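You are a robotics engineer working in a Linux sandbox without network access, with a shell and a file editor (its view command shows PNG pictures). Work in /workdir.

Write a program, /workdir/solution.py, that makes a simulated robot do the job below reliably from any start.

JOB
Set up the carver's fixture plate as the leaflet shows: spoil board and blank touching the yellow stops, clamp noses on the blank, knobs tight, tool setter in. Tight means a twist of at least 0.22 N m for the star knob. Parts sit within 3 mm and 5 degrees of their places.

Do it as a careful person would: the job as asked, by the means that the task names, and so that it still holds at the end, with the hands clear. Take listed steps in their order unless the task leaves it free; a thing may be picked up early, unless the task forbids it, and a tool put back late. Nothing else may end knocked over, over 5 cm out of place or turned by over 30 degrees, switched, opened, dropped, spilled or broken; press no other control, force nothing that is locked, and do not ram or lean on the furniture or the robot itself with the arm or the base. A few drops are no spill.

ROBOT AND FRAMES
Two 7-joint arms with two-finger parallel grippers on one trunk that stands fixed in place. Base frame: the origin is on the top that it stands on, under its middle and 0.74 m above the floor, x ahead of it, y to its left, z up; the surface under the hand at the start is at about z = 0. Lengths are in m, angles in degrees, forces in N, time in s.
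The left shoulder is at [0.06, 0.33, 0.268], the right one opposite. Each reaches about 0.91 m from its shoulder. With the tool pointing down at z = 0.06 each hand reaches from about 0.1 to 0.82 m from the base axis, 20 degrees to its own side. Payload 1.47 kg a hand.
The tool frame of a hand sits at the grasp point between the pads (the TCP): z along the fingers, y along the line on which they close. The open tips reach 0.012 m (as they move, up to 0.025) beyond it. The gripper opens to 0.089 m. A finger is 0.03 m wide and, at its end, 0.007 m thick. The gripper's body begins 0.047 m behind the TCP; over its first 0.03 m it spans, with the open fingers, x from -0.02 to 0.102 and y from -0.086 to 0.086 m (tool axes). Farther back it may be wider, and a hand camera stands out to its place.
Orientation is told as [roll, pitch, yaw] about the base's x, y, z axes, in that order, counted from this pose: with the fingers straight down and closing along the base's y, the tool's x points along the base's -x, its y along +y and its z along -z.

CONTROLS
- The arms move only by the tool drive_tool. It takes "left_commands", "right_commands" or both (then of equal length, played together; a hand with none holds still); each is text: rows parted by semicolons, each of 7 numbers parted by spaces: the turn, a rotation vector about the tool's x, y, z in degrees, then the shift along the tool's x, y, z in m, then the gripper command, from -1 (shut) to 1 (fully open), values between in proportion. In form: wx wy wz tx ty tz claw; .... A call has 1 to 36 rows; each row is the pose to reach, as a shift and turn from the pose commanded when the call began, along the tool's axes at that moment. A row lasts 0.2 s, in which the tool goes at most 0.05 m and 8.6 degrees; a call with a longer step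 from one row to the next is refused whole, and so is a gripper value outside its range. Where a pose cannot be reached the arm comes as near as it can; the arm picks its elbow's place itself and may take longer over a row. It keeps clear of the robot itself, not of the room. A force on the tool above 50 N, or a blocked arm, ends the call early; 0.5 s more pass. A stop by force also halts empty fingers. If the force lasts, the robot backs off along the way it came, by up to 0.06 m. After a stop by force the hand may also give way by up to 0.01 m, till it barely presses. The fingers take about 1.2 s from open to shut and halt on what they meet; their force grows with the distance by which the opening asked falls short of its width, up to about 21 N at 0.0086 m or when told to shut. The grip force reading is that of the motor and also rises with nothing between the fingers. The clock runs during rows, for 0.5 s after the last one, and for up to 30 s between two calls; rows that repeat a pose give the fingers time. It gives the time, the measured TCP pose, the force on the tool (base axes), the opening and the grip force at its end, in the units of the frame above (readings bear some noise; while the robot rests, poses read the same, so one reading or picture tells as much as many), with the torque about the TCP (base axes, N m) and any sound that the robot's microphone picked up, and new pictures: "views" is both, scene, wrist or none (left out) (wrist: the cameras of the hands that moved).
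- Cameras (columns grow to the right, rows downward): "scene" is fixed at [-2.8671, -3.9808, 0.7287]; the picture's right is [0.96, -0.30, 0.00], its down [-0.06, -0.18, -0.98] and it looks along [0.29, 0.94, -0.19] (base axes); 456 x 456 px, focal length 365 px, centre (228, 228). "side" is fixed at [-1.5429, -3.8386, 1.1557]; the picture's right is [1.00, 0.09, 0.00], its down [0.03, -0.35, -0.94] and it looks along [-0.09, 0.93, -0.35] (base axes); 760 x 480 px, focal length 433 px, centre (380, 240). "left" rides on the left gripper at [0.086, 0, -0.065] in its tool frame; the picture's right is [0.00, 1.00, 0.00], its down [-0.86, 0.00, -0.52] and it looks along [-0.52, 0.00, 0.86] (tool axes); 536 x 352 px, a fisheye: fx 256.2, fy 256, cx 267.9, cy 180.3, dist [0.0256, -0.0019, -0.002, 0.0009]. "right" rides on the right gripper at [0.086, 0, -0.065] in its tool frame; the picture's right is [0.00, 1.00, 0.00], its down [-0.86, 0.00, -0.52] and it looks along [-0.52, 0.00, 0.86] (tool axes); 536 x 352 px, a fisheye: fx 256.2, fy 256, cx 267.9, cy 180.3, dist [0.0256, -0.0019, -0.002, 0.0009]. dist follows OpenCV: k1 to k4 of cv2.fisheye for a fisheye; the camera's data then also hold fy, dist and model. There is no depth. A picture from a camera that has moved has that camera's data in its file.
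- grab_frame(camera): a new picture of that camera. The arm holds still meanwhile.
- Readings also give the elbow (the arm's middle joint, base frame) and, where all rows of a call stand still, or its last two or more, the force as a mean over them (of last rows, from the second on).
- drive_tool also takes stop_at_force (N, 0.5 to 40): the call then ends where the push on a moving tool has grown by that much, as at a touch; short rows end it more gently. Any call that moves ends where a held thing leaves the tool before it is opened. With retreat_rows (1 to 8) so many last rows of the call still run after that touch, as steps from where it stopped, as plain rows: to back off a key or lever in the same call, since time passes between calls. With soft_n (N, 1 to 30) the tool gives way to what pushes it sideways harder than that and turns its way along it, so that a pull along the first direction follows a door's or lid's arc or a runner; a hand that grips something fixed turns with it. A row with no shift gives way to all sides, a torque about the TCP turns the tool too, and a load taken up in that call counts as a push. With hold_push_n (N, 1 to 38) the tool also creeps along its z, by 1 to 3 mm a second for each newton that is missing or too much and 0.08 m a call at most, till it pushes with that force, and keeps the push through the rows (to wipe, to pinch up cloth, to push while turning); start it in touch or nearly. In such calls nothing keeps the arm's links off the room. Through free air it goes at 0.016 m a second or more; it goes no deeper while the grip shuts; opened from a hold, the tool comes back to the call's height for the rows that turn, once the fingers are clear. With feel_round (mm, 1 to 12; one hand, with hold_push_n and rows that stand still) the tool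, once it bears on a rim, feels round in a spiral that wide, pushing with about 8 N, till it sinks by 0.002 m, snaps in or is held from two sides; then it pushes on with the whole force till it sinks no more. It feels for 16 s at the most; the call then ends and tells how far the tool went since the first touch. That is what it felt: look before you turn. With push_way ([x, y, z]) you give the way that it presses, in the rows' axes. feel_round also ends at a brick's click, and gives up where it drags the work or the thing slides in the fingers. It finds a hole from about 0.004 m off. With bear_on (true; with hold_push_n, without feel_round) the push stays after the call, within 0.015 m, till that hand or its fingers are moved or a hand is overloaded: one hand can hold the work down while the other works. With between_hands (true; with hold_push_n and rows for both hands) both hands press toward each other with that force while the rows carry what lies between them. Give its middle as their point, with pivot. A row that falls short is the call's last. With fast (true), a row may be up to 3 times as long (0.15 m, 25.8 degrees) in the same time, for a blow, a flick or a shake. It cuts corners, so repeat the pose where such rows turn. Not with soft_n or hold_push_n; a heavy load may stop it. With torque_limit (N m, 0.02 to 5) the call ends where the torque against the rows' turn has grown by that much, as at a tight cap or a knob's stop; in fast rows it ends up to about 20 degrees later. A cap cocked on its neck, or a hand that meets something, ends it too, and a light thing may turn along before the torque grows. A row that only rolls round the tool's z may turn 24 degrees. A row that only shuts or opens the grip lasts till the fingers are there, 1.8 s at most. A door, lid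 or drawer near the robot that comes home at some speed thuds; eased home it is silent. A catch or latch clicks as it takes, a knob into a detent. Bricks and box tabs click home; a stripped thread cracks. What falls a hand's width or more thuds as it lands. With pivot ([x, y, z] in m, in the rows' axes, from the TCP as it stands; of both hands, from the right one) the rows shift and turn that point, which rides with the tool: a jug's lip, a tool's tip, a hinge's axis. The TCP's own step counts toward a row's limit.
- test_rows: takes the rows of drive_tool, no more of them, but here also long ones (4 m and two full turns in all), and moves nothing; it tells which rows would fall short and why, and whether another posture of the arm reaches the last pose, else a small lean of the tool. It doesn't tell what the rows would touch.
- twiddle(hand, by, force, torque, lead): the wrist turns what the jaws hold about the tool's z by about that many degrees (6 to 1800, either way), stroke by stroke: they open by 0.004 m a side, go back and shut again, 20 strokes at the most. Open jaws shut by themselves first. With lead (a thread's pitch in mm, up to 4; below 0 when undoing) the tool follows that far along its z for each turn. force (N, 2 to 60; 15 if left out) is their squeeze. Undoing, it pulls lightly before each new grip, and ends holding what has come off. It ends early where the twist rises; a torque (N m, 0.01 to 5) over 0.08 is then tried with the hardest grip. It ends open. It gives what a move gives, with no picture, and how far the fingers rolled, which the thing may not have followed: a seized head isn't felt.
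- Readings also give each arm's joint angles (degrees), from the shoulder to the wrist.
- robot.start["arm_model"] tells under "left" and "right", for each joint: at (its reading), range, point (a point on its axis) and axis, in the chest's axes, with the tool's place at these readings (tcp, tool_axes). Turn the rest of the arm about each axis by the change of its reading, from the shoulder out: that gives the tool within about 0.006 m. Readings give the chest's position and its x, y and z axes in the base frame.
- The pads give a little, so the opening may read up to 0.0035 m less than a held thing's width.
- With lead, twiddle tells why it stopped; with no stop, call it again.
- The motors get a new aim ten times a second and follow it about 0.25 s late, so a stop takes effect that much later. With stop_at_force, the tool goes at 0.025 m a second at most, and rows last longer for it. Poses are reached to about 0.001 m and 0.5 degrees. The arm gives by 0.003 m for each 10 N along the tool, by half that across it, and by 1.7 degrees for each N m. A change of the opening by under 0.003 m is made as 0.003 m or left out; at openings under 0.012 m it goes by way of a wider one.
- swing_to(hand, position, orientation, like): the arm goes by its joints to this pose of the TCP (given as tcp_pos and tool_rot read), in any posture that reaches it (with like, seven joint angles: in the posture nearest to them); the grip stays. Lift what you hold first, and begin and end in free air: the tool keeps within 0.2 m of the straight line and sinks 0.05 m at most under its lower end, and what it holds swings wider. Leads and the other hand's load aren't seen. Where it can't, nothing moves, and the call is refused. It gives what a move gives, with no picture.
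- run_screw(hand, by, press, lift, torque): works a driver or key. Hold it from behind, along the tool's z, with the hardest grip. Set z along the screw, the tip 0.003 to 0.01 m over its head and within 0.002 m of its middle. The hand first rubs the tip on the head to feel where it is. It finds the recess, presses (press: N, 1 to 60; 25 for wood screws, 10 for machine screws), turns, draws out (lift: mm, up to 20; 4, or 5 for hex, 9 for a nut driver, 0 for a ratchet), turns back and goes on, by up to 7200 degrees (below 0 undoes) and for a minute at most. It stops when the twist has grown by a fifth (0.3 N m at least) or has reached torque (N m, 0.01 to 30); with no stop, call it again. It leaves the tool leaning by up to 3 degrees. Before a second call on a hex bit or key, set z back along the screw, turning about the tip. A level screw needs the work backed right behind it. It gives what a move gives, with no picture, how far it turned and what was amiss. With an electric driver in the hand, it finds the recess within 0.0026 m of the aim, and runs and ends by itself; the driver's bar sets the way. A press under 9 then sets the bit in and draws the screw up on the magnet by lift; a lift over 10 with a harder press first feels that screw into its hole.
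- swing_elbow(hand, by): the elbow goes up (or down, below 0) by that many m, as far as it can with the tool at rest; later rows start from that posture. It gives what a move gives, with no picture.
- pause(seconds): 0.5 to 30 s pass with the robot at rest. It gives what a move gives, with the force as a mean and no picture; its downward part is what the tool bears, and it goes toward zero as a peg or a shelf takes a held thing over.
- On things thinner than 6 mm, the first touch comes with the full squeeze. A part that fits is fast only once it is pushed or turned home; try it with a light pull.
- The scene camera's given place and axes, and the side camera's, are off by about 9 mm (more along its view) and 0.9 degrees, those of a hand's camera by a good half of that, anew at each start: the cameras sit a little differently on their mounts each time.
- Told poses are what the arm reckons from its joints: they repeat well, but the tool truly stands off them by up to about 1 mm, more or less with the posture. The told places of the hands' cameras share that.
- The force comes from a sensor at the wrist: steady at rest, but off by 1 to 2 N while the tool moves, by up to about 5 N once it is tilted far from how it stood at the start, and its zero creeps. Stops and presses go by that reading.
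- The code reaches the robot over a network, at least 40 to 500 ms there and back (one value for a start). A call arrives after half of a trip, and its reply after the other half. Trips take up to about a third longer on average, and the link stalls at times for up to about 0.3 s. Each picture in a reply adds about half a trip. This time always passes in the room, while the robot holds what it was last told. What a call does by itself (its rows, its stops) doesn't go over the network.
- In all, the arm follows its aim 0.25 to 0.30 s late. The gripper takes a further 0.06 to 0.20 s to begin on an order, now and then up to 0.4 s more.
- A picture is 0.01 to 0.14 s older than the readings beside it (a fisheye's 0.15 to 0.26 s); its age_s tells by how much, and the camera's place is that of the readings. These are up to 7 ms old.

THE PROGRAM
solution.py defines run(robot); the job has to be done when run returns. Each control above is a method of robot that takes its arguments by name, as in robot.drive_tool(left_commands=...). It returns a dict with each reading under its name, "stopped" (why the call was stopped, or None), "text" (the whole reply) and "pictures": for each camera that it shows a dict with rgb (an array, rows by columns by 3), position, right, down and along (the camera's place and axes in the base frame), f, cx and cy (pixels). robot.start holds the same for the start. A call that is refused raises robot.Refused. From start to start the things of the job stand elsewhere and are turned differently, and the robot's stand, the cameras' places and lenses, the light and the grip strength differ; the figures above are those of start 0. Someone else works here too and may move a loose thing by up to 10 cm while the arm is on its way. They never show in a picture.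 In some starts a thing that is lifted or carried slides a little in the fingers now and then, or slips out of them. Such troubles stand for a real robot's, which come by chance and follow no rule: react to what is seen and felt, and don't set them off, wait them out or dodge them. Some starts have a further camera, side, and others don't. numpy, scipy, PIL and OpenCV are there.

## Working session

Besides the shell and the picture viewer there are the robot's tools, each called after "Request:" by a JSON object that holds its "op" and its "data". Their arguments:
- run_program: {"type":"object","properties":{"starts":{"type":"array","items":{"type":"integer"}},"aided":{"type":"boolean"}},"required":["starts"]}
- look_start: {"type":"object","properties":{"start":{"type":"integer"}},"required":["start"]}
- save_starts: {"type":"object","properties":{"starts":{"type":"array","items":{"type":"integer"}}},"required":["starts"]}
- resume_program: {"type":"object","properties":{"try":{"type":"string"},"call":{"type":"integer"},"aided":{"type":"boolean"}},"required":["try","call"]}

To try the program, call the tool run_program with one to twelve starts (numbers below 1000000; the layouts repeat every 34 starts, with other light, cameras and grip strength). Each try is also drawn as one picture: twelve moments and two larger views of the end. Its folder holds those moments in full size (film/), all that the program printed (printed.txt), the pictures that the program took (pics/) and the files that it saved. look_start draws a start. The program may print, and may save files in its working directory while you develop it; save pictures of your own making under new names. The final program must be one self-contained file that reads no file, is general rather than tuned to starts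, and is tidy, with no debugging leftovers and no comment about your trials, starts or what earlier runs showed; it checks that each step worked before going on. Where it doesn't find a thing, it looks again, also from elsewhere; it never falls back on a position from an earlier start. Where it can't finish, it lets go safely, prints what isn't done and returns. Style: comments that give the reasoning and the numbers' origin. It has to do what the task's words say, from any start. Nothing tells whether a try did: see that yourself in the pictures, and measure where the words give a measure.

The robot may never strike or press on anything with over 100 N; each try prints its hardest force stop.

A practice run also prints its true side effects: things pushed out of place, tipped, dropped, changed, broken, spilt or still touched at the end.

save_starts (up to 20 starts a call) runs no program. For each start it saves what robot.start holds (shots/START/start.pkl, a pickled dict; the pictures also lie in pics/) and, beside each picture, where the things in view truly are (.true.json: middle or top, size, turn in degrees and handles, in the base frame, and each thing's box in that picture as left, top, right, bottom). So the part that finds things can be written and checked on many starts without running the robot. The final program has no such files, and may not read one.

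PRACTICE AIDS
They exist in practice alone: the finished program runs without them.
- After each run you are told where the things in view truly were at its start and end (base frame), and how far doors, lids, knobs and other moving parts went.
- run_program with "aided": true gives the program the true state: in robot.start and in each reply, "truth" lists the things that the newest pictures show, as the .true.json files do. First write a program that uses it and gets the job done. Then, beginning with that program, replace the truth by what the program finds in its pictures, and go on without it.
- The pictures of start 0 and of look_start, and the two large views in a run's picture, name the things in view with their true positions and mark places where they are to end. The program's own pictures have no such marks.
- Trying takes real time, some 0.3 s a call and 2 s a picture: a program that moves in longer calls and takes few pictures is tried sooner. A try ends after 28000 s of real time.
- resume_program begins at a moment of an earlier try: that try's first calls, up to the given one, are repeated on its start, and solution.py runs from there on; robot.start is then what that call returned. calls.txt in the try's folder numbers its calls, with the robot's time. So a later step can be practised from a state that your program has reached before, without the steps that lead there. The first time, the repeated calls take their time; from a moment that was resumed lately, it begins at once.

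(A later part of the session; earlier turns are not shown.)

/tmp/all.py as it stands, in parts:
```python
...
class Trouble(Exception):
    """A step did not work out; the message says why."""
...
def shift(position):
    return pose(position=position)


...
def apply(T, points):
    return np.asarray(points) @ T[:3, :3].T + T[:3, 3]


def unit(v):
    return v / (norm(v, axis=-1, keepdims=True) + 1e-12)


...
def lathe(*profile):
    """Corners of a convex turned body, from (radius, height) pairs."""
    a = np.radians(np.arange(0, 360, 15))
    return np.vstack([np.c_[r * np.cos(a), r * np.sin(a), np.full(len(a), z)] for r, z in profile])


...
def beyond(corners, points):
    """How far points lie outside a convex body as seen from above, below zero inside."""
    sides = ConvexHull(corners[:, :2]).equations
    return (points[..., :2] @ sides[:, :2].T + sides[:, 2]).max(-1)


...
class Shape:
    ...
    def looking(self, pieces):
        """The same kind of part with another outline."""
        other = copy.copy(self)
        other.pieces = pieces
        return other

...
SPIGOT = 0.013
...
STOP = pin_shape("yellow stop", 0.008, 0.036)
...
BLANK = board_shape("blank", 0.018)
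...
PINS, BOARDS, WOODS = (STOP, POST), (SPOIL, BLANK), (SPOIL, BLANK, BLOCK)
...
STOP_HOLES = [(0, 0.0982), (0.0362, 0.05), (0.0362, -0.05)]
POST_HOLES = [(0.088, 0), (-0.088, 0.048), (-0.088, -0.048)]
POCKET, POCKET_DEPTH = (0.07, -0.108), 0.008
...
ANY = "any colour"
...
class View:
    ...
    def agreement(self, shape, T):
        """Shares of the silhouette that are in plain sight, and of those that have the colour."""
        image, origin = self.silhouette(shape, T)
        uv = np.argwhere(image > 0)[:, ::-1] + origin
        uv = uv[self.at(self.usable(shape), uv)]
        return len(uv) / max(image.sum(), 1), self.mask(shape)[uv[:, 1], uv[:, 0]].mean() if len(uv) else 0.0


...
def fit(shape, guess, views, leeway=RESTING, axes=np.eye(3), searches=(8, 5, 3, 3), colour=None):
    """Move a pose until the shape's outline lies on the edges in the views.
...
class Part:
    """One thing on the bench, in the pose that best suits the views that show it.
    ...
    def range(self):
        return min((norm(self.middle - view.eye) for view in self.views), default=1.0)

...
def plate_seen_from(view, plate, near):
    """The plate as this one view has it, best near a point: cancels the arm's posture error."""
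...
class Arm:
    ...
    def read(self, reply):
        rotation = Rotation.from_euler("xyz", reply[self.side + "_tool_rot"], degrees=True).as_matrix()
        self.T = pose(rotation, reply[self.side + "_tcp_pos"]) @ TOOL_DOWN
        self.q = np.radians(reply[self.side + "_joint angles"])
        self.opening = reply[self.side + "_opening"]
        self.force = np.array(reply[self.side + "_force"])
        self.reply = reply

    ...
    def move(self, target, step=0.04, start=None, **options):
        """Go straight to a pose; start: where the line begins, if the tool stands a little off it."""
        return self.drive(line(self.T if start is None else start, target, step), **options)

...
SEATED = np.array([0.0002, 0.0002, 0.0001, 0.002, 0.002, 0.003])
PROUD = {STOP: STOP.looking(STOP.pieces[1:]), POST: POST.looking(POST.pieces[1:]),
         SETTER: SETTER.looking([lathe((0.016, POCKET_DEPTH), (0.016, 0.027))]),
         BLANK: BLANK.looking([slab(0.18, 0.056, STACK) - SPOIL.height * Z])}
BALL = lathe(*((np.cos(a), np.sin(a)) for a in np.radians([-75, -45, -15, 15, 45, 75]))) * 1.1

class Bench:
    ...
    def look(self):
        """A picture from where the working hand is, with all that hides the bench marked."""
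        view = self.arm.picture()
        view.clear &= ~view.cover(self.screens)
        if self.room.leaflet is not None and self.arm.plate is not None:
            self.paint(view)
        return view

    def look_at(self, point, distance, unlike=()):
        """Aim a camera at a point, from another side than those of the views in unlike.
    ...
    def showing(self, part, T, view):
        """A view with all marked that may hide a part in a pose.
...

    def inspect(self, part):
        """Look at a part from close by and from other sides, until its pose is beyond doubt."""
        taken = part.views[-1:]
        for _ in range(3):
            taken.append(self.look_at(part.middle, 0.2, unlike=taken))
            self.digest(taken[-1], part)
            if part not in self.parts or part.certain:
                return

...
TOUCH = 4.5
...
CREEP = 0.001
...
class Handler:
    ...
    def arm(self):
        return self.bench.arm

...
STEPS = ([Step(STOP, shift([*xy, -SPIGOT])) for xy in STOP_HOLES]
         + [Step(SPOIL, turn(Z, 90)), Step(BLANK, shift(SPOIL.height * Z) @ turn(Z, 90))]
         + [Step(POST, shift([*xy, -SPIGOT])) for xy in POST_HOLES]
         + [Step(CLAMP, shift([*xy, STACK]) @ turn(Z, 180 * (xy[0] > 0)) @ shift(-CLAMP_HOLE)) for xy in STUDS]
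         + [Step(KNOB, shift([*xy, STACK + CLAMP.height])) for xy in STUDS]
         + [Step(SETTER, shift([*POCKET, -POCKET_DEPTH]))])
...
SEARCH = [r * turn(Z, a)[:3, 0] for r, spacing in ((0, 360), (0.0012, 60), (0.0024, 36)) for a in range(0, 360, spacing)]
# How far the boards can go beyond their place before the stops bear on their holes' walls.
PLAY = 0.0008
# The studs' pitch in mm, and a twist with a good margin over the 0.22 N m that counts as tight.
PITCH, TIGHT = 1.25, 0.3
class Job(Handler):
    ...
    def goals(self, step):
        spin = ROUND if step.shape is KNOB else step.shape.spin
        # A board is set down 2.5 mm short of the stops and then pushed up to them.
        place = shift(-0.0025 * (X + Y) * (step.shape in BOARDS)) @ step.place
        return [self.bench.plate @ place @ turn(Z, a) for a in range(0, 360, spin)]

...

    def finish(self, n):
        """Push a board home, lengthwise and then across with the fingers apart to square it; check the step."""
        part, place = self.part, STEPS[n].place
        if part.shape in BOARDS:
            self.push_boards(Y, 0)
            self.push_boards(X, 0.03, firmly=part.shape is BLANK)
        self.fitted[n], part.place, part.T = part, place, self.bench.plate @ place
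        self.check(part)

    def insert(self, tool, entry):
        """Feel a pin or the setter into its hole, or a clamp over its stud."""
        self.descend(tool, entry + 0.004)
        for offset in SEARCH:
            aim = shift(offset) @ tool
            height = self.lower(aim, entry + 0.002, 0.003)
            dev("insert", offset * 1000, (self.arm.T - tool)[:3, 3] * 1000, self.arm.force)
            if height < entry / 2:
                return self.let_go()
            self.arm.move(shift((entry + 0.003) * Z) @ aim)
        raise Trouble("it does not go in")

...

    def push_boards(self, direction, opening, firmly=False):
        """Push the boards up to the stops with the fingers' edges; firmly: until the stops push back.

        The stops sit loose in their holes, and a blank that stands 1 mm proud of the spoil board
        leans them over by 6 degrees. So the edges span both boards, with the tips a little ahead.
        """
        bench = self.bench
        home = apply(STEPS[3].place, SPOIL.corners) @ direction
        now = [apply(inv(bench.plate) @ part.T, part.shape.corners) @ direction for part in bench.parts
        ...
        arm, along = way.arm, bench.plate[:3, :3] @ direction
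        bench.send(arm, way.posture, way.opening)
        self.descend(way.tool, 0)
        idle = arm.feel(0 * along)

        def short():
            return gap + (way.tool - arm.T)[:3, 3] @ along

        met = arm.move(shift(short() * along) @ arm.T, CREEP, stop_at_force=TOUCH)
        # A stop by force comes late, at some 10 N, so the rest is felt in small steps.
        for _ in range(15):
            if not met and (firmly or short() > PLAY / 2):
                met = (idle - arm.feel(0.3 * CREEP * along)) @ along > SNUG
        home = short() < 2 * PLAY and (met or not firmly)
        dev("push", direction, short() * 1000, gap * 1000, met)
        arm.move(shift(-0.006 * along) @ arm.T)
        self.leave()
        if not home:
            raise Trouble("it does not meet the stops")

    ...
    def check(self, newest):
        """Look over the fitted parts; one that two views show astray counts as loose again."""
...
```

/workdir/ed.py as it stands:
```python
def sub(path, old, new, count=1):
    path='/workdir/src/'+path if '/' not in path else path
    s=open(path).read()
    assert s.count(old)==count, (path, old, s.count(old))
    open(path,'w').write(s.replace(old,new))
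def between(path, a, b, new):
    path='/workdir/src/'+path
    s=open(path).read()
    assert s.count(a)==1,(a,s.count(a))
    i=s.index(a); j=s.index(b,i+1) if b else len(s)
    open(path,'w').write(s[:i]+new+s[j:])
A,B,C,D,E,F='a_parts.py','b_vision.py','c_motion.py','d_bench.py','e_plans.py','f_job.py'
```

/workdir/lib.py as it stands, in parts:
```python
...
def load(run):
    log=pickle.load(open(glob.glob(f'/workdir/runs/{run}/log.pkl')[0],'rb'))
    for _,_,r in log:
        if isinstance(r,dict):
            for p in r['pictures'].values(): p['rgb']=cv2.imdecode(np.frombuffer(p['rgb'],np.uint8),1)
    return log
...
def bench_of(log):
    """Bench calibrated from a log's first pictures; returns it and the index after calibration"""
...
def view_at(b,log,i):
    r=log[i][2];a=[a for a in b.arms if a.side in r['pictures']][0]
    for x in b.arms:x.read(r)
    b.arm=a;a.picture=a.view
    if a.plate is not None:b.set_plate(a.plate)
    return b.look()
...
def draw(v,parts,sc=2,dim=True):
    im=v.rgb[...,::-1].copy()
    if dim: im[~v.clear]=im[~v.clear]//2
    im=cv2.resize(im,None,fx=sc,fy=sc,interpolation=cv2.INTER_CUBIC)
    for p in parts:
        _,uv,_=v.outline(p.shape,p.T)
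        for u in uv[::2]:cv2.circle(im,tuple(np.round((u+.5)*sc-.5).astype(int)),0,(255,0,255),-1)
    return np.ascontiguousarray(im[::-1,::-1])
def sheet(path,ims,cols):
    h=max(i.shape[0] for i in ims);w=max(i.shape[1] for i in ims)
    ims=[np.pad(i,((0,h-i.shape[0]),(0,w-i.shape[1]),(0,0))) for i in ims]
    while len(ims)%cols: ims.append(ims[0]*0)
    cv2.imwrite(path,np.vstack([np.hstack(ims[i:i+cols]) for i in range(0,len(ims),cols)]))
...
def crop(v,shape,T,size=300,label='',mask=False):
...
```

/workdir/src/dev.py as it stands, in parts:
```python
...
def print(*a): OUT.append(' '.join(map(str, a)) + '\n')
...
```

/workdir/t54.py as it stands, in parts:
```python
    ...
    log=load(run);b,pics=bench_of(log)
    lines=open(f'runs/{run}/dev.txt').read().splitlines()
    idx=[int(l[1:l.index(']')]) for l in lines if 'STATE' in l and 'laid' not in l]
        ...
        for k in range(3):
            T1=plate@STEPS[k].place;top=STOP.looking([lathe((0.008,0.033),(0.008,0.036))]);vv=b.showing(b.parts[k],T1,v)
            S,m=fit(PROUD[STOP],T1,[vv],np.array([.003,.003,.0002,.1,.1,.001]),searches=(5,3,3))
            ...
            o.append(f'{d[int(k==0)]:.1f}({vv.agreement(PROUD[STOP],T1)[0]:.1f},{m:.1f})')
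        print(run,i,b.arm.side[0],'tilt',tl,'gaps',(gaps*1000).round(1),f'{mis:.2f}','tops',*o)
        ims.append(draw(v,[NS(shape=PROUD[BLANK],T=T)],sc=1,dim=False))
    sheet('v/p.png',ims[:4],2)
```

View /workdir/v/p.png

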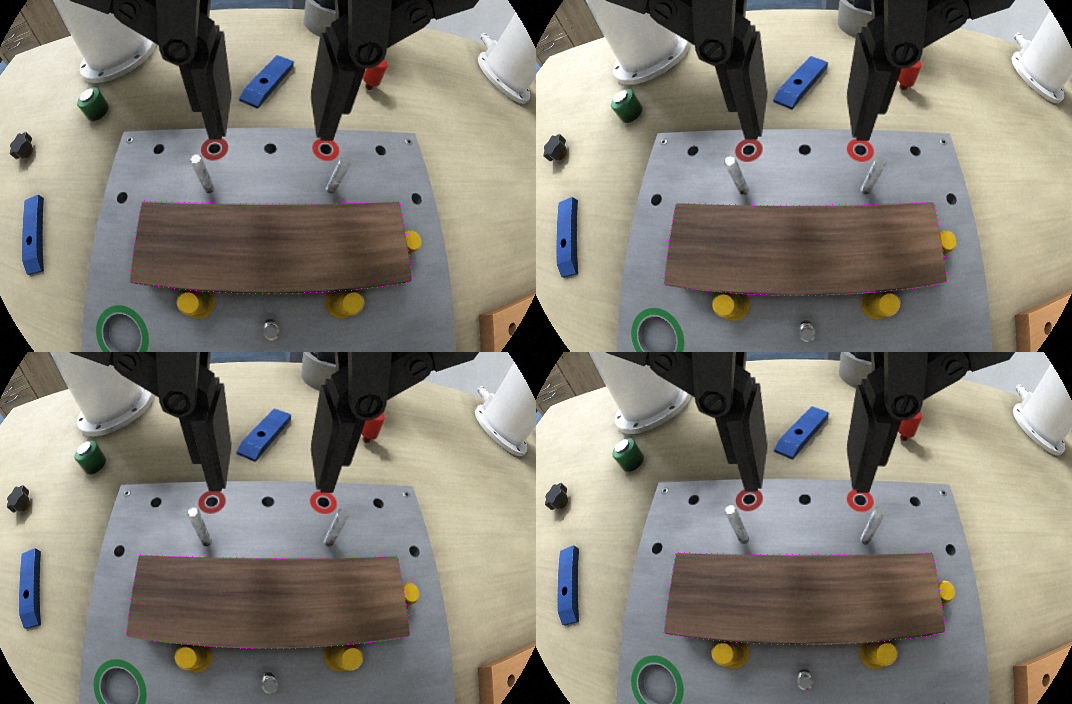

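```bash
cd /workdir && export OMP_NUM_THREADS=1 && python3 - <<'EOF'
s=open('t54.py').read()
a=s.index("            T1=plate@STEPS[k].place");b=s.index("        print(run")
s=s[:a]+'''            pl=plate_seen_from(v,b.plate,b.parts[k].middle);T1=pl@shift(.001*(Y if k==0 else X))@STEPS[k].place;top=STOP.looking([lathe((0.008,0.036))]);vv=b.showing(b.parts[k],T1,v);vv.painted={}
            S,m=fit(top,T1,[vv],np.array([.003,.003,.0001,.001,.001,.001]),searches=(4,3,2,2),colour=ANY)
            d=(apply(inv(pl)@S,[0,0,.036])[:2]-STOP_HOLES[k])*1000
            o.append(f'{d[int(k==0)]:.1f}/{norm(d):.1f}({vv.agreement(top,T1)[0]:.1f},{m:.1f})')
            ims.append(crop(vv,top,S,130,f'{tl[k]} {norm(d):.1f}'))
'''+s[b:]
s=s.replace("        ims.append(draw(v,[NS(shape=PROUD[BLANK],T=T)],sc=1,dim=False))\n","").replace("sheet('v/p.png',ims[:4],2)","sheet('v/p.png',ims,9)")
open('t54.py','w').write(s)
EOF
python3 t54.py 020_start10 020_start11 020_start15 020_start14 021_start10 021_start11 022_start13 022_start15 022_start10
```

```text
020_start10 240 r tilt [0, 7, 1] gaps [ 0.8 -1.7 -0.7] 0.25 tops -1.1/1.3(0.8,0.3) 2.6/2.7(1.0,0.5) 2.2/2.2(1.0,0.6)
020_start11 262 l tilt [0, 5, 1] gaps [ 0.9 -0.8 -0.8] 0.12 tops -1.7/1.7(0.7,0.2) 1.9/2.2(1.0,0.5) 1.3/1.4(1.0,0.7)
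020_start15 244 l tilt [0, 4, 1] gaps [-0.9 -1.3 -0.5] 0.13 tops -0.9/1.1(0.8,0.3) 2.3/2.5(1.0,0.4) 0.2/0.2(1.0,0.5)
020_start14 270 l tilt [0, 2, 2] gaps [-0.2 -1.  -1.3] 0.14 tops -1.1/1.2(0.8,0.3) 1.3/2.0(1.0,0.3) 1.3/1.4(1.0,0.6)
021_start10 264 r tilt [0, 2, 1] gaps [ 2.4 -1.2 -0.8] 0.24 tops -1.5/1.7(0.7,0.3) 1.1/1.6(1.0,0.5) 2.4/2.4(1.0,0.6)
021_start11 223 l tilt [0, 2, 1] gaps [-0.7 -0.6 -0.9] 0.17 tops -1.1/1.2(0.7,0.3) 1.6/1.9(1.0,0.5) -0.3/0.3(1.0,0.5)
022_start13 250 r tilt [0, 1, 1] gaps [ 0.3  0.2 -0.6] 0.15 tops -0.9/0.9(0.8,0.3) 1.5/1.9(1.0,0.4) -0.4/0.5(1.0,0.6)
022_start13 280 r tilt [0, 0, 1] gaps [ 0.1 -0.2 -0.6] 0.11 tops -1.0/1.2(0.8,0.3) 1.3/1.6(1.0,0.4) 1.8/1.8(1.0,0.5)
022_start13 318 r tilt [0, 0, 1] gaps [-0.1 -0.3 -0.6] 0.12 tops -1.1/1.1(0.8,0.2) 1.2/1.6(1.0,0.4) 1.6/1.6(1.0,0.5)
022_start13 348 r tilt [0, 0, 1] gaps [-0.4 -0.1 -0.7] 0.07 tops -0.9/0.9(0.8,0.3) 1.6/1.7(1.0,0.5) 1.8/1.8(1.0,0.5)
022_start13 385 r tilt [0, 1, 4] gaps [ 0.1 -0.3 -0.7] 0.15 tops -0.9/1.2(0.8,0.3) 1.8/1.9(1.0,0.5) 2.3/2.3(1.0,0.5)
022_start13 414 r tilt [0, 0, 1] gaps [ 0.4 -0.1 -0.7] 0.09 tops -0.9/1.0(0.8,0.3) 1.3/1.6(1.0,0.5) 1.7/1.7(1.0,0.5)
022_start13 451 r tilt [0, 0, 1] gaps [ 0.4 -0.3 -0.8] 0.12 tops -0.9/1.1(0.8,0.3) 1.2/1.9(1.0,0.5) 1.6/1.8(1.0,0.5)
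022_start15 183 l tilt [0, 1, 0] gaps [ 0.2 -0.5 -0.4] 0.09 tops -1.0/1.0(0.8,0.3) 1.6/1.9(1.0,0.3) 1.3/1.3(1.0,0.6)
022_start15 214 l tilt [0, 1, 1] gaps [ 0.1 -0.5 -0.5] 0.21 tops -0.8/0.8(0.8,0.3) 1.8/2.1(1.0,0.5) 1.1/1.1(1.0,0.5)
022_start15 258 l tilt [0, 5, 3] gaps [-0.6 -1.1 -1. ] 0.19 tops -0.7/0.9(0.8,0.3) 2.4/2.7(1.0,0.4) 0.8/0.8(1.0,0.4)
022_start15 291 l tilt [0, 1, 1] gaps [ 0.  -0.6 -1. ] 0.24 tops -0.9/1.0(0.8,0.4) 1.6/1.9(1.0,0.3) 1.5/1.6(1.0,0.5)
022_start15 329 l tilt [0, 1, 0] gaps [ 0.5 -0.9  0.6] 0.17 tops -1.0/1.0(0.8,0.3) 2.1/2.1(1.0,0.4) 1.0/1.2(1.0,0.6)
022_start15 360 l tilt [0, 0, 0] gaps [-0.2 -0.6  0.6] 0.16 tops -0.9/0.9(0.8,0.3) 1.7/1.7(1.0,0.5) 1.2/1.3(1.0,0.6)
022_start15 397 l tilt [0, 0, 0] gaps [0.  0.4 0.5] 0.26 tops -0.9/0.9(0.8,0.3) 1.3/1.5(1.0,0.5) 0.8/1.0(1.0,0.5)
022_start10 285 r tilt [0, 1, 1] gaps [-0.3 -0.4 -0.3] 0.18 tops -0.7/1.0(0.8,0.3) 0.6/1.3(1.0,0.4) -0.5/0.5(1.0,0.5)
022_start10 315 r tilt [0, 1, 0] gaps [-0.  -0.3 -0.5] 0.12 tops -0.8/0.9(0.8,0.3) 1.0/1.2(1.0,0.5) 2.2/2.2(1.0,0.6)
022_start10 356 r tilt [0, 5, 2] gaps [-0.1 -1.5 -1.1] 0.07 tops -1.0/1.1(0.8,0.3) 2.4/2.6(1.0,0.4) 0.5/0.6(1.0,0.6)
022_start10 388 r tilt [0, 1, 1] gaps [-0.1 -0.6 -0.9] 0.22 tops -0.9/0.9(0.8,0.3) 1.2/1.6(1.0,0.4) 2.6/2.6(1.0,0.5)
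022_start10 425 r tilt [0, 3, 0] gaps [-0.1 -1.3  0.1] 0.11 tops -0.9/0.9(0.8,0.3) 1.4/1.6(1.0,0.4) 1.8/1.9(1.0,0.6)
022_start10 454 r tilt [0, 0, 0] gaps [-0.6 -0.5  0.3] 0.09 tops -0.9/0.9(0.8,0.3) 1.5/1.6(1.0,0.5) 1.7/1.8(1.0,0.6)
022_start10 491 r tilt [0, 0, 0] gaps [ 0.1 -0.3  0. ] 0.14 tops -0.9/1.0(0.8,0.3) 1.1/1.4(1.0,0.5) 1.7/1.7(1.0,0.6)
```

View /workdir/v/p.png

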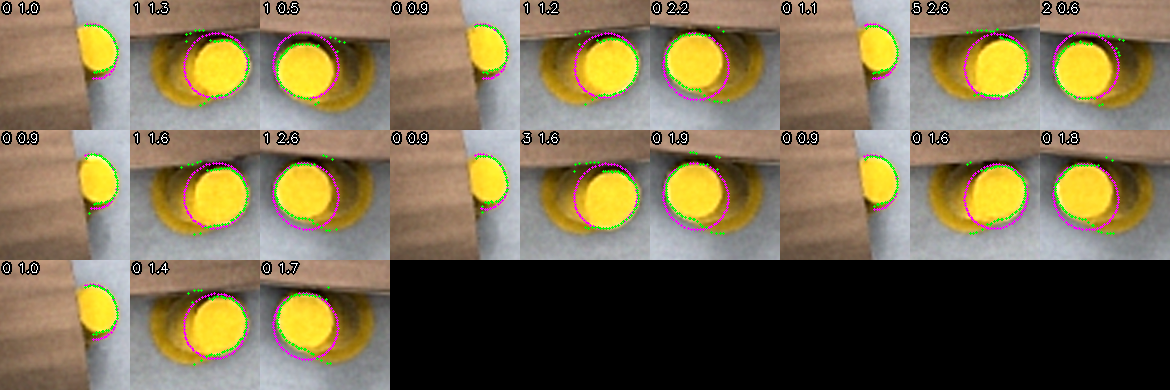

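```bash
cd /workdir && export OMP_NUM_THREADS=1 && sed -i 's/lathe((0.008,0.036))/lathe((0.0068,0.036))/' t54.py && python3 t54.py 020_start10 020_start11 020_start15 020_start14 021_start10 021_start11 022_start13 022_start15 022_start10 | cut -d' ' -f1,4- | sed 's/gaps.*tops//'
```

```text
020_start10 tilt [0, 7, 1]  0.1/0.1(0.8,0.0) 3.2/3.6(1.0,0.2) 1.1/1.1(1.0,0.1)
020_start11 tilt [0, 5, 1]  -0.5/0.7(0.8,0.0) 2.7/2.7(1.0,0.1) 1.0/1.2(1.0,0.0)
020_start15 tilt [0, 4, 1]  0.4/0.4(0.8,0.0) 2.3/2.3(1.0,0.2) 0.7/1.1(1.0,0.1)
020_start14 tilt [0, 2, 2]  0.2/0.4(0.8,0.0) 1.7/1.8(1.0,0.1) 1.6/1.7(1.0,0.0)
021_start10 tilt [0, 2, 1]  -0.2/0.4(0.8,0.0) 1.6/1.6(1.0,0.1) 1.1/1.1(1.0,0.1)
021_start11 tilt [0, 2, 1]  0.1/0.1(0.8,0.0) 1.6/1.6(1.0,0.1) 0.8/0.8(1.0,0.1)
022_start13 tilt [0, 1, 1]  0.4/0.4(0.8,0.0) 0.9/0.9(1.0,0.1) 0.9/1.2(1.0,0.1)
022_start13 tilt [0, 0, 1]  0.1/0.1(0.8,0.0) 0.6/0.7(1.0,0.1) 1.0/1.4(1.0,0.1)
022_start13 tilt [0, 0, 1]  0.1/0.1(0.9,0.0) 0.7/0.8(1.0,0.1) 1.1/1.2(1.0,0.1)
022_start13 tilt [0, 0, 1]  0.4/0.4(0.8,0.0) 0.6/0.6(1.0,0.2) 1.0/1.1(1.0,0.1)
022_start13 tilt [0, 1, 4]  0.2/0.2(0.8,0.0) 0.8/0.8(1.0,0.1) 2.2/2.4(1.0,0.1)
022_start13 tilt [0, 0, 1]  0.3/0.3(0.8,0.0) 0.6/0.7(1.0,0.1) 1.2/1.4(1.0,0.1)
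022_start13 tilt [0, 0, 1]  0.4/0.4(0.8,0.1) 0.9/1.0(1.0,0.1) 1.1/1.1(1.0,0.1)
022_start15 tilt [0, 1, 0]  0.2/0.6(0.8,0.0) 1.5/1.7(1.0,0.2) 0.5/0.8(1.0,0.0)
022_start15 tilt [0, 1, 1]  0.4/0.6(0.8,0.0) 1.2/1.2(1.0,0.2) 0.7/1.1(1.0,0.0)
022_start15 tilt [0, 5, 3]  0.4/0.5(0.8,0.0) 2.6/2.6(1.0,0.2) 1.4/1.6(1.0,0.0)
022_start15 tilt [0, 1, 1]  0.4/0.7(0.8,0.0) 1.4/1.5(1.0,0.2) 0.8/0.9(1.0,0.0)
022_start15 tilt [0, 1, 0]  0.3/0.6(0.8,0.0) 1.6/1.6(1.0,0.1) 0.2/0.4(1.0,0.0)
022_start15 tilt [0, 0, 0]  0.3/0.8(0.8,0.0) 0.9/1.0(1.0,0.2) 0.2/0.3(1.0,0.0)
022_start15 tilt [0, 0, 0]  0.3/0.5(0.8,0.0) 0.8/0.8(1.0,0.1) 0.2/0.4(1.0,0.0)
022_start10 tilt [0, 1, 1]  0.5/0.5(0.8,0.0) 1.3/1.3(1.0,0.1) 1.0/1.0(1.0,0.1)
022_start10 tilt [0, 1, 0]  0.4/0.5(0.8,0.0) 1.4/1.6(1.0,0.1) 0.9/0.9(1.0,0.1)
022_start10 tilt [0, 5, 2]  0.3/0.4(0.8,0.0) 3.0/3.1(1.0,0.2) 1.6/1.7(1.0,0.1)
022_start10 tilt [0, 1, 1]  0.3/0.5(0.9,0.1) 1.5/1.5(1.0,0.2) 1.4/1.4(1.0,0.1)
022_start10 tilt [0, 3, 0]  0.3/0.4(0.9,0.0) 2.3/2.4(1.0,0.2) 0.6/0.6(1.0,0.1)
022_start10 tilt [0, 0, 0]  0.3/0.4(0.8,0.0) 0.7/0.8(1.0,0.2) 0.5/0.5(1.0,0.1)
022_start10 tilt [0, 0, 0]  0.3/0.3(0.8,0.0) 0.9/0.9(1.0,0.2) 0.4/0.4(1.0,0.1)
```

View /workdir/v/p.png

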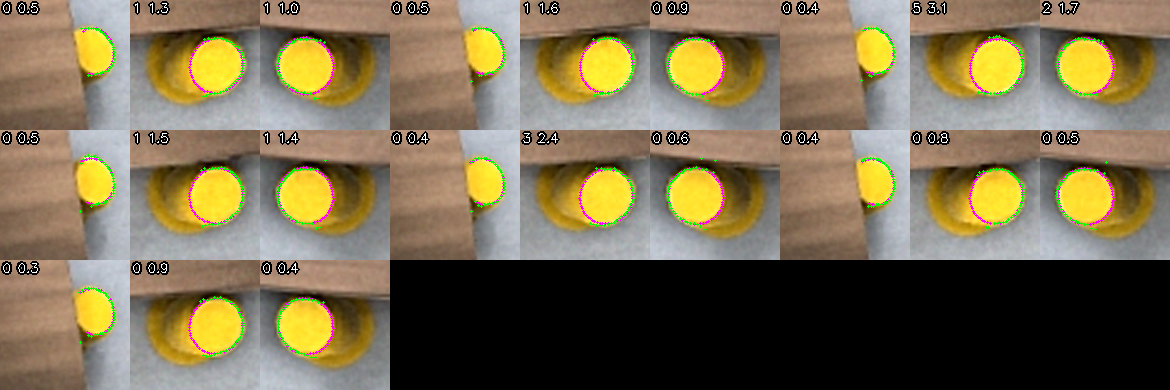

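```bash
cd /workdir && python3 t52.py 022_start10 13 | cut -c1-110; sed -n 330,460p src/b_vision.py
```

```text
plate [ 0.3331 -0.1022  0.018 ] -0.27
--
448 r [-50.7, 0.6, 29.6] [-0.2, 2.7, 179.8] [0.3, 0.3, -1.1] blank(-2,1,0.0) board(-3,1,0.0) y0(0,1,0) y1(0,0,
449 r [-50.7, 0.7, 29.9] [-0.3, 2.8, 179.8] [0.35, 0.27, -1.16] blank(-2,1,0.0) board(-3,1,0.0) y0(0,1,0) y1(0
450 r [-44.9, 0.6, 30.3] [-0.3, 2.8, 179.8] [0.1, 0.1, -1.2] blank(0,1,0.0) board(0,1,0.0) y0(0,1,0) y1(1,0,0)
451 r [-51.0, 0.4, 30.2] [-0.3, 2.8, 179.8] [0.3, 0.3, -1.2] blank(0,1,0.0) board(0,1,0.0) y0(0,1,0) y1(1,0,0)
    def settle(self, guesses, views):
        def tried(guess, rarity, leeway):
            T, misfit = fit(self.shape, guess, views, leeway)
            # It cannot have sunk into what it lies on.
            T = shift(max(self.shape.lowest(guess) * (leeway is RESTING) - self.shape.lowest(T), 0) * Z) @ T
            doubt = hole_doubt(views[-1], T) if self.shape is CLAMP else 0
            return misfit + rarity + doubt, misfit, T, rarity

        results = sorted((tried(T, rarity, RESTING) for T, rarity in guesses), key=lambda result: result[0])
        self.guesses = [(T, rarity) for _, _, T, rarity in results]
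        if results[0][1] > 0.25 and spread(views, apply(results[0][2], self.shape.middle)) > 25:
            # It may lean on something, which only views from different sides can tell.
            results += [tried(T, rarity + 0.13, ANYHOW) for T, rarity in self.guesses[:3]]
        _, self.misfit, self.T, _ = min(results, key=lambda result: result[0])
        self.views = views

    def take_in(self, sighting):
        """Weigh a new sighting together with the earlier views that bear it out."""
        earlier = [view for view in self.views if sighting.shown_in(view)]
        earlier.sort(key=lambda view: -norm(view.eye - sighting.middle))
        kept = self.guesses[:1] if earlier and self.shape is sighting.shape else []
        self.shape = sighting.shape
        self.settle(sighting.guesses + kept, earlier[-2:] + sighting.views)

    def shown_in(self, view):
        seen, coloured = view.agreement(self.shape, self.T)
        return seen > 0.6 and coloured > 0.55

    @property
    def middle(self):
        return apply(self.T, self.shape.middle)

    @property
    def range(self):
        return min((norm(self.middle - view.eye) for view in self.views), default=1.0)

    @property
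    def certain(self):
        """Seen from close by; anything but a plain upright pose also needs a second view."""
        return self.range < 0.27 and self.misfit < 0.45 and (self.lean < 3 or spread(self.views, self.middle) > 25)

    @property
    def lean(self):
        return angle(self.T[:3, 2], Z)

    @property
    def bodies(self):
        return [apply(self.T, piece) for piece in (*self.shape.pieces, *(corners for corners, _ in self.shape.marks))]


def spread(views, point):
    """The widest angle between the lines on which views see a point."""
    return max(angle(a.eye - point, b.eye - point) for a in views for b in views)


def sight_circle(view, plate, xy, radius, shape):
    """The pixel of the middle of a ring or hole on the plate, or None if its rim isn't all seen."""
    spokes = lathe((1, 0))
    centre = np.array([*xy, 0.0])
    for search in (5, 2):
        rim = centre + radius * spokes
        uv = view.project(apply(plate, rim))
        outward = view.project(apply(plate, rim + 0.001 * spokes)) - uv
        if not view.at(view.clear, uv).all():
            return None
        offset, found = view.edges(shape, uv, unit(outward), search)
        grown = 0.001 * offset / norm(outward, axis=1)
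        for limit in (0.003, 0.001, 0.0005):
            if found.sum() < 19:
                return None
            terms = np.c_[spokes[:, :2], np.ones(len(spokes))]
            change = np.linalg.lstsq(terms[found], grown[found], rcond=None)[0]
            found &= abs(grown - terms @ change) < limit
        centre[:2] += change[:2]
    return view.project(apply(plate, centre)) if found.sum() >= 19 and abs(change[2]) < 0.0012 else None


def find_plate(views):
    """A rough pose of the plate from its pattern of coloured rings, or None."""
    marks = [(shape, view.ground(middle, PLATE_TOP)[:2]) for view in views for shape in (STOP, POST, SETTER)
             for _, middle in blobs((view.mask(shape) > 0.5) & view.clear, 20)]
    if not marks:
        return None
    spots = np.array([spot for _, spot in marks])
    rings = np.array([xy for xy, _, _ in RINGS])
    alike = np.array([[shape is colour for shape, _ in marks] for _, _, colour in RINGS])
    best = (4.0, None)
    for (i, m), (j, n) in itertools.combinations(np.argwhere(alike), 2):
        drawn, seen = rings[j] - rings[i], spots[n] - spots[m]
        if i == j or abs(norm(drawn) - norm(seen)) > 0.012:
            continue
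        T = turn(Z, np.degrees(np.arctan2(seen[1], seen[0]) - np.arctan2(drawn[1], drawn[0])))
        T[:3, 3] = [*((spots[m] + spots[n] - T[:2, :2] @ (rings[i] + rings[j])) / 2), PLATE_TOP]
        gaps = norm((rings @ T[:2, :2].T + T[:2, 3])[:, None] - spots, axis=2) + ~alike
        score = np.maximum(1 - (gaps.min(1) / 0.015) ** 2, 0).sum()
        if score > best[0]:
            best = (score, T)
    return best[1]


def calibrate(views, plate):
    """The camera's true mount and the plate's pose, from views with the wrist turned in between.

    A mount error turns with the wrist while the plate stays put, which tells the two apart; the
    rings' known spacing gives the camera's height. Returns the mount, the plate and the rms (px).
    """
    def unpack(v):
        return (CAMERA_MOUNT @ pose(Rotation.from_rotvec(v[3:6]).as_matrix(), v[:3]),
                shift([v[6], v[7], 0]) @ plate @ turn(Z, np.degrees(v[8])))

    def gaps(v):
        mount, found = unpack(v)
        for view in views:
            view.set_mount(mount)
        errors = [view.project(apply(found, [*xy, 0])) - uv for view, xy, uv in sightings]
        return np.r_[np.ravel(errors), v[:3] / 0.01, v[3:6] / 0.02]

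    sightings, v = [], np.zeros(9)
    for view in views:
        rough = find_plate([view])
        if rough is not None:
            sightings += [(view, xy, uv) for xy, radius, shape in RINGS
                          if (uv := sight_circle(view, rough, xy, radius, shape)) is not None]
    for _ in range(3):
        if len(sightings) < 12:
            return None, None, np.inf
        result = least_squares(gaps, v, x_scale=0.001, loss="soft_l1", f_scale=0.4)
        v, errors = result.x, gaps(result.x)[:-6]
        sightings = [(view, xy, uv) for view in views for xy, radius, shape in CIRCLES
                     if (uv := sight_circle(view, unpack(v)[1], xy, radius, shape)) is not None]
    return *unpack(v), np.sqrt(np.mean(errors ** 2))
```

```bash
cd /workdir && python3 - <<'EOF'
from ed import *
import pickle
print(pickle.load(open('runs/022_start10/log.pkl','rb'))[450][2]['stopped'])
between(F,'''    def finish(self, n):''','''    def insert(self''','''    def finish(self, n):
        part, place = self.part, STEPS[n].place
        if part.shape in BOARDS:
            self.push_home(part, place)
        self.fitted[n], part.place, part.T = part, place, self.bench.plate @ place
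        self.check(part)

''')
sub(F,'''    def push_boards(self, direction, opening, firmly=False):''','''    def push_home(self, board, place):
        """Push lengthwise, then across with the fingers apart to square the board, until a look shows it home.

        Only the very last push is firm: a board that slides along a stop under load may jump off it.
        """
        for allowed in (PLAY, 1.5 * PLAY, 2 * PLAY):
            self.push_boards(Y, 0)
            self.push_boards(X, 0.03, firmly=board.shape is BLANK)
            board.T = self.bench.plate @ place
            gap, lean = self.bench.against_stops(board, self.fitted[:len(STOP_HOLES)])
            dev("against", gap * 1000, lean)
            if lean > 3.5:
                raise Trouble("it leans a stop over")
            if gap < allowed:
                return
        raise Trouble("it does not stay against the stops")

    def push_boards(self, direction, opening, firmly=False):''')
sub(F,'''        met = arm.move(shift(short() * along) @ arm.T, CREEP, stop_at_force=TOUCH)
        # A stop by force comes late, at some 10 N, so the rest is felt in small steps.
''','''        arm.move(shift(short() * along) @ arm.T, CREEP, stop_at_force=TOUCH)
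        # A stop by force comes late, at some 10 N, so the rest is felt in small steps.
        met = False
''')
sub(F,'''# How far the boards can go beyond their place before the stops bear on their holes' walls.
PLAY = 0.0008
''','')
sub(F,'''        # A board is set down 2.5 mm short of the stops and then pushed up to them.
        place = shift(-0.0025 * (X + Y) * (step.shape in BOARDS)) @ step.place
''','''        # A board is set down 3 mm short of the stops and then pushed up to them.
        place = shift(-0.003 * (X + Y) * (step.shape in BOARDS)) @ step.place
''')
sub(A,'''POST_HOLES = [''','''# A pin can shift this far off its hole's axis before it bears on the wall.
PLAY = 0.0008
POST_HOLES = [''')
sub(D,'''BALL = lathe''','''# A stop's top face, inside its chamfer, is far brighter than its side and the ring under it.
STOP_TOP = STOP.looking([lathe((0.0068, STOP.height))])
BALL = lathe''')
sub(D,'''    def inspect(self, part):''','''    def against_stops(self, board, stops):
        """The widest gap between a board and a stop, and the most that a stop leans; zeros if no view shows it.

        A stop's top that stands further off its hole than the play allows tells the lean, to about a degree.
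        """
        views = []
        for _ in range(4):
            views.append(self.look_at(board.middle, 0.2, unlike=views) if views else self.look())
            view, shape = self.showing(board, board.T, views[-1]), PROUD.get(board.shape, board.shape)
            T, misfit = fit(shape, board.T, [view], searches=(10, 6, 3, 3))
            misfits, gaps, leans = [misfit + (view.agreement(shape, T)[0] < 0.6)], [], []
            for stop in stops:
                view = self.showing(stop, stop.T, views[-1])
                view.painted = {}
                hole = plate_seen_from(views[-1], self.plate, stop.middle) @ stop.place
                top, misfit = fit(STOP_TOP, hole, [view], SEATED * (15, 15, 1, 1, 1, 1), searches=(6, 4, 3, 2), colour=ANY)
                off = (top - hole)[:2, 3]
                foot = hole[:2, 3] + unit(off) * min(norm(off), PLAY)
                misfits.append(misfit + (view.agreement(STOP_TOP, top)[0] < 0.5))
                gaps.append(beyond(apply(T, shape.corners), foot) - STOP.corners[:, 0].max())
                leans.append(np.degrees((norm(off) - PLAY) / (STOP.height - SPIGOT)))
            dev("   stops", np.array(misfits), np.array(gaps) * 1000, np.array(leans))
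            if max(misfits) < 0.45:
                board.T = T
                return max(gaps), max(leans)
        return 0, 0

    def inspect(self, part):''')
EOF
cat > t55.py <<'EOF'
from lib import *
def mk(shape,T,place):
    p=Part.__new__(Part);p.shape=shape;p.held=None;p.place=place;p.misfit=0;p.views=[];p.handled=True;p.T=T;return p
def dev(*a):print('   ',*[x.round(2) if isinstance(x,np.ndarray) else x for x in a],end='')
for run in sys.argv[1:]:
    log=load(run);b,pics=bench_of(log)
    lines=open(f'runs/{run}/dev.txt').read().splitlines()
    e=[int(l[1:l.index(']')]) for l in lines if '] push [1' in l]
    for n,i in enumerate([[i for i in pics if i>x][0] for x in e[:2]]):
        b.parts=[mk(s.shape,b.plate@s.place,s.place) for s in STEPS[:4+n]];b.parts[-1].place=None
        b.__dict__.pop('look',None);v=view_at(b,log,i);b.parts[-1].T=b.plate@STEPS[3+n].place
        P=b.plate[:2,3];P=np.array([.333 if P[0]>.31 else .283,round(P[1]*20)/20-.002]);tl=[-1]*3
        for t in log[i][2].get('truth',[]):
            for k,xy in enumerate(STOP_HOLES):
                if 'stop' in t['name'] and norm(np.array(t['centre'][:2])-P-xy)<.006:tl[k]=t['tilt']
        b.look=lambda:v
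        def stop(*a,**k):raise Trouble()
        b.look_at=stop
        print(run,n,tl,end='')
        try:b.against_stops(b.parts[-1],b.parts[:3]);print()
        except Trouble:print(' NO VIEW')
    del b.look
EOF
export OMP_NUM_THREADS=1; python3 t55.py 020_start10 020_start11 020_start15 020_start14 020_start2 020_start17 020_start21 020_start27 021_start10 022_start11 022_start13 022_start15 022_start10
```

```text
stopped in row 7 (right hand): the force on the tool changed by as much as was asked; the commanded pose now lies on the row's line, as far along as the tool got
020_start10 0 [0, 2, 0]   stops [0.0606 0.14   0.347  0.1088] [2.1682 0.5407 0.2072] [-1.5173  0.262  -0.7601]

020_start10 1 [0, 7, 1]   stops [0.2528 0.0281 0.1867 0.0579] [ 0.867  -1.0744  0.0783] [-1.7859  6.8797  0.7733]

020_start11 0 [0, 1, 1]   stops [0.0808 0.1364 0.1869 0.0922] [0.3575 0.1167 0.1851] [-0.834  -0.6551 -1.4099]

020_start11 1 [0, 5, 1]   stops [0.1158 0.027  0.1174 0.0364] [ 0.4219 -0.0113 -0.1239] [-0.2757  4.762   0.9645]

020_start15 0 [0, 1, 1]   stops [0.05   0.1132 0.2964 0.0625] [2.3612 0.1086 0.1298] [-0.888  -0.5521 -0.0576]

020_start15 1 [0, 1, 0]   stops [0.5964 0.0919 0.362  0.0659] [-7.6387  1.0377  0.5537] [-1.7083 -0.4605 -0.6173]
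 NO VIEW
020_start14 0 [0, 1, 1]   stops [0.0763 0.1239 0.215  0.0508] [0.0973 0.3252 0.179 ] [-1.482  -0.3434  0.2196]

020_start14 1 [0, 2, 2]   stops [0.1371 0.0163 0.134  0.0204] [-0.0653 -0.2483 -0.5072] [-0.9676  2.3093  2.1374]

020_start2 0 [0, 0, 1]   stops [0.0626 0.1788 0.2818 0.0753] [-0.0048 -0.143   0.0058] [-1.3589 -0.7328 -0.2577]

020_start2 1 [0, 1, 2]   stops [0.2091 0.0233 0.0944 0.0555] [-0.0694 -0.0872 -0.4119] [-0.9192  1.5436  1.0432]

020_start17 0 [0, 1, 0]   stops [0.0531 0.1183 0.1758 0.1324] [ 1.1731  0.1569 -0.1759] [-0.4037 -0.4684 -0.7684]

020_start17 1 [0, 2, 1]   stops [0.1841 0.0799 0.0606 0.0591] [0.0667 0.0455 0.0458] [-0.6638  1.4105  0.869 ]

020_start21 0 [0, 1, 0]   stops [0.06   0.1117 0.3512 0.0995] [0.0506 0.4678 0.6933] [-0.5899  0.2583 -0.4878]

020_start21 1 [0, 1, 3]   stops [0.2069 0.056  0.13   0.0296] [-0.4096  0.0513 -0.4547] [-1.5035  1.7241  3.1495]
Traceback (most recent call last):
  File "/workdir/t55.py", line 6, in <module>
    log=load(run);b,pics=bench_of(log)
                         ~~~~~~~~^^^^^
  File "/workdir/lib.py", line 27, in bench_of
    if v.side==a.side:v.set_mount(a.mount)
                      ~~~~~~~~~~~^^^^^^^^^
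  File "/tmp/all.py", line 342, in set_mount
    self.T = self.tool @ mount
             ~~~~~~~~~~^~~~~~~
ValueError: matmul: Input operand 1 does not have enough dimensions (has 0, gufunc core with signature (n?,k),(k,m?)->(n?,m?) requires 1)
```

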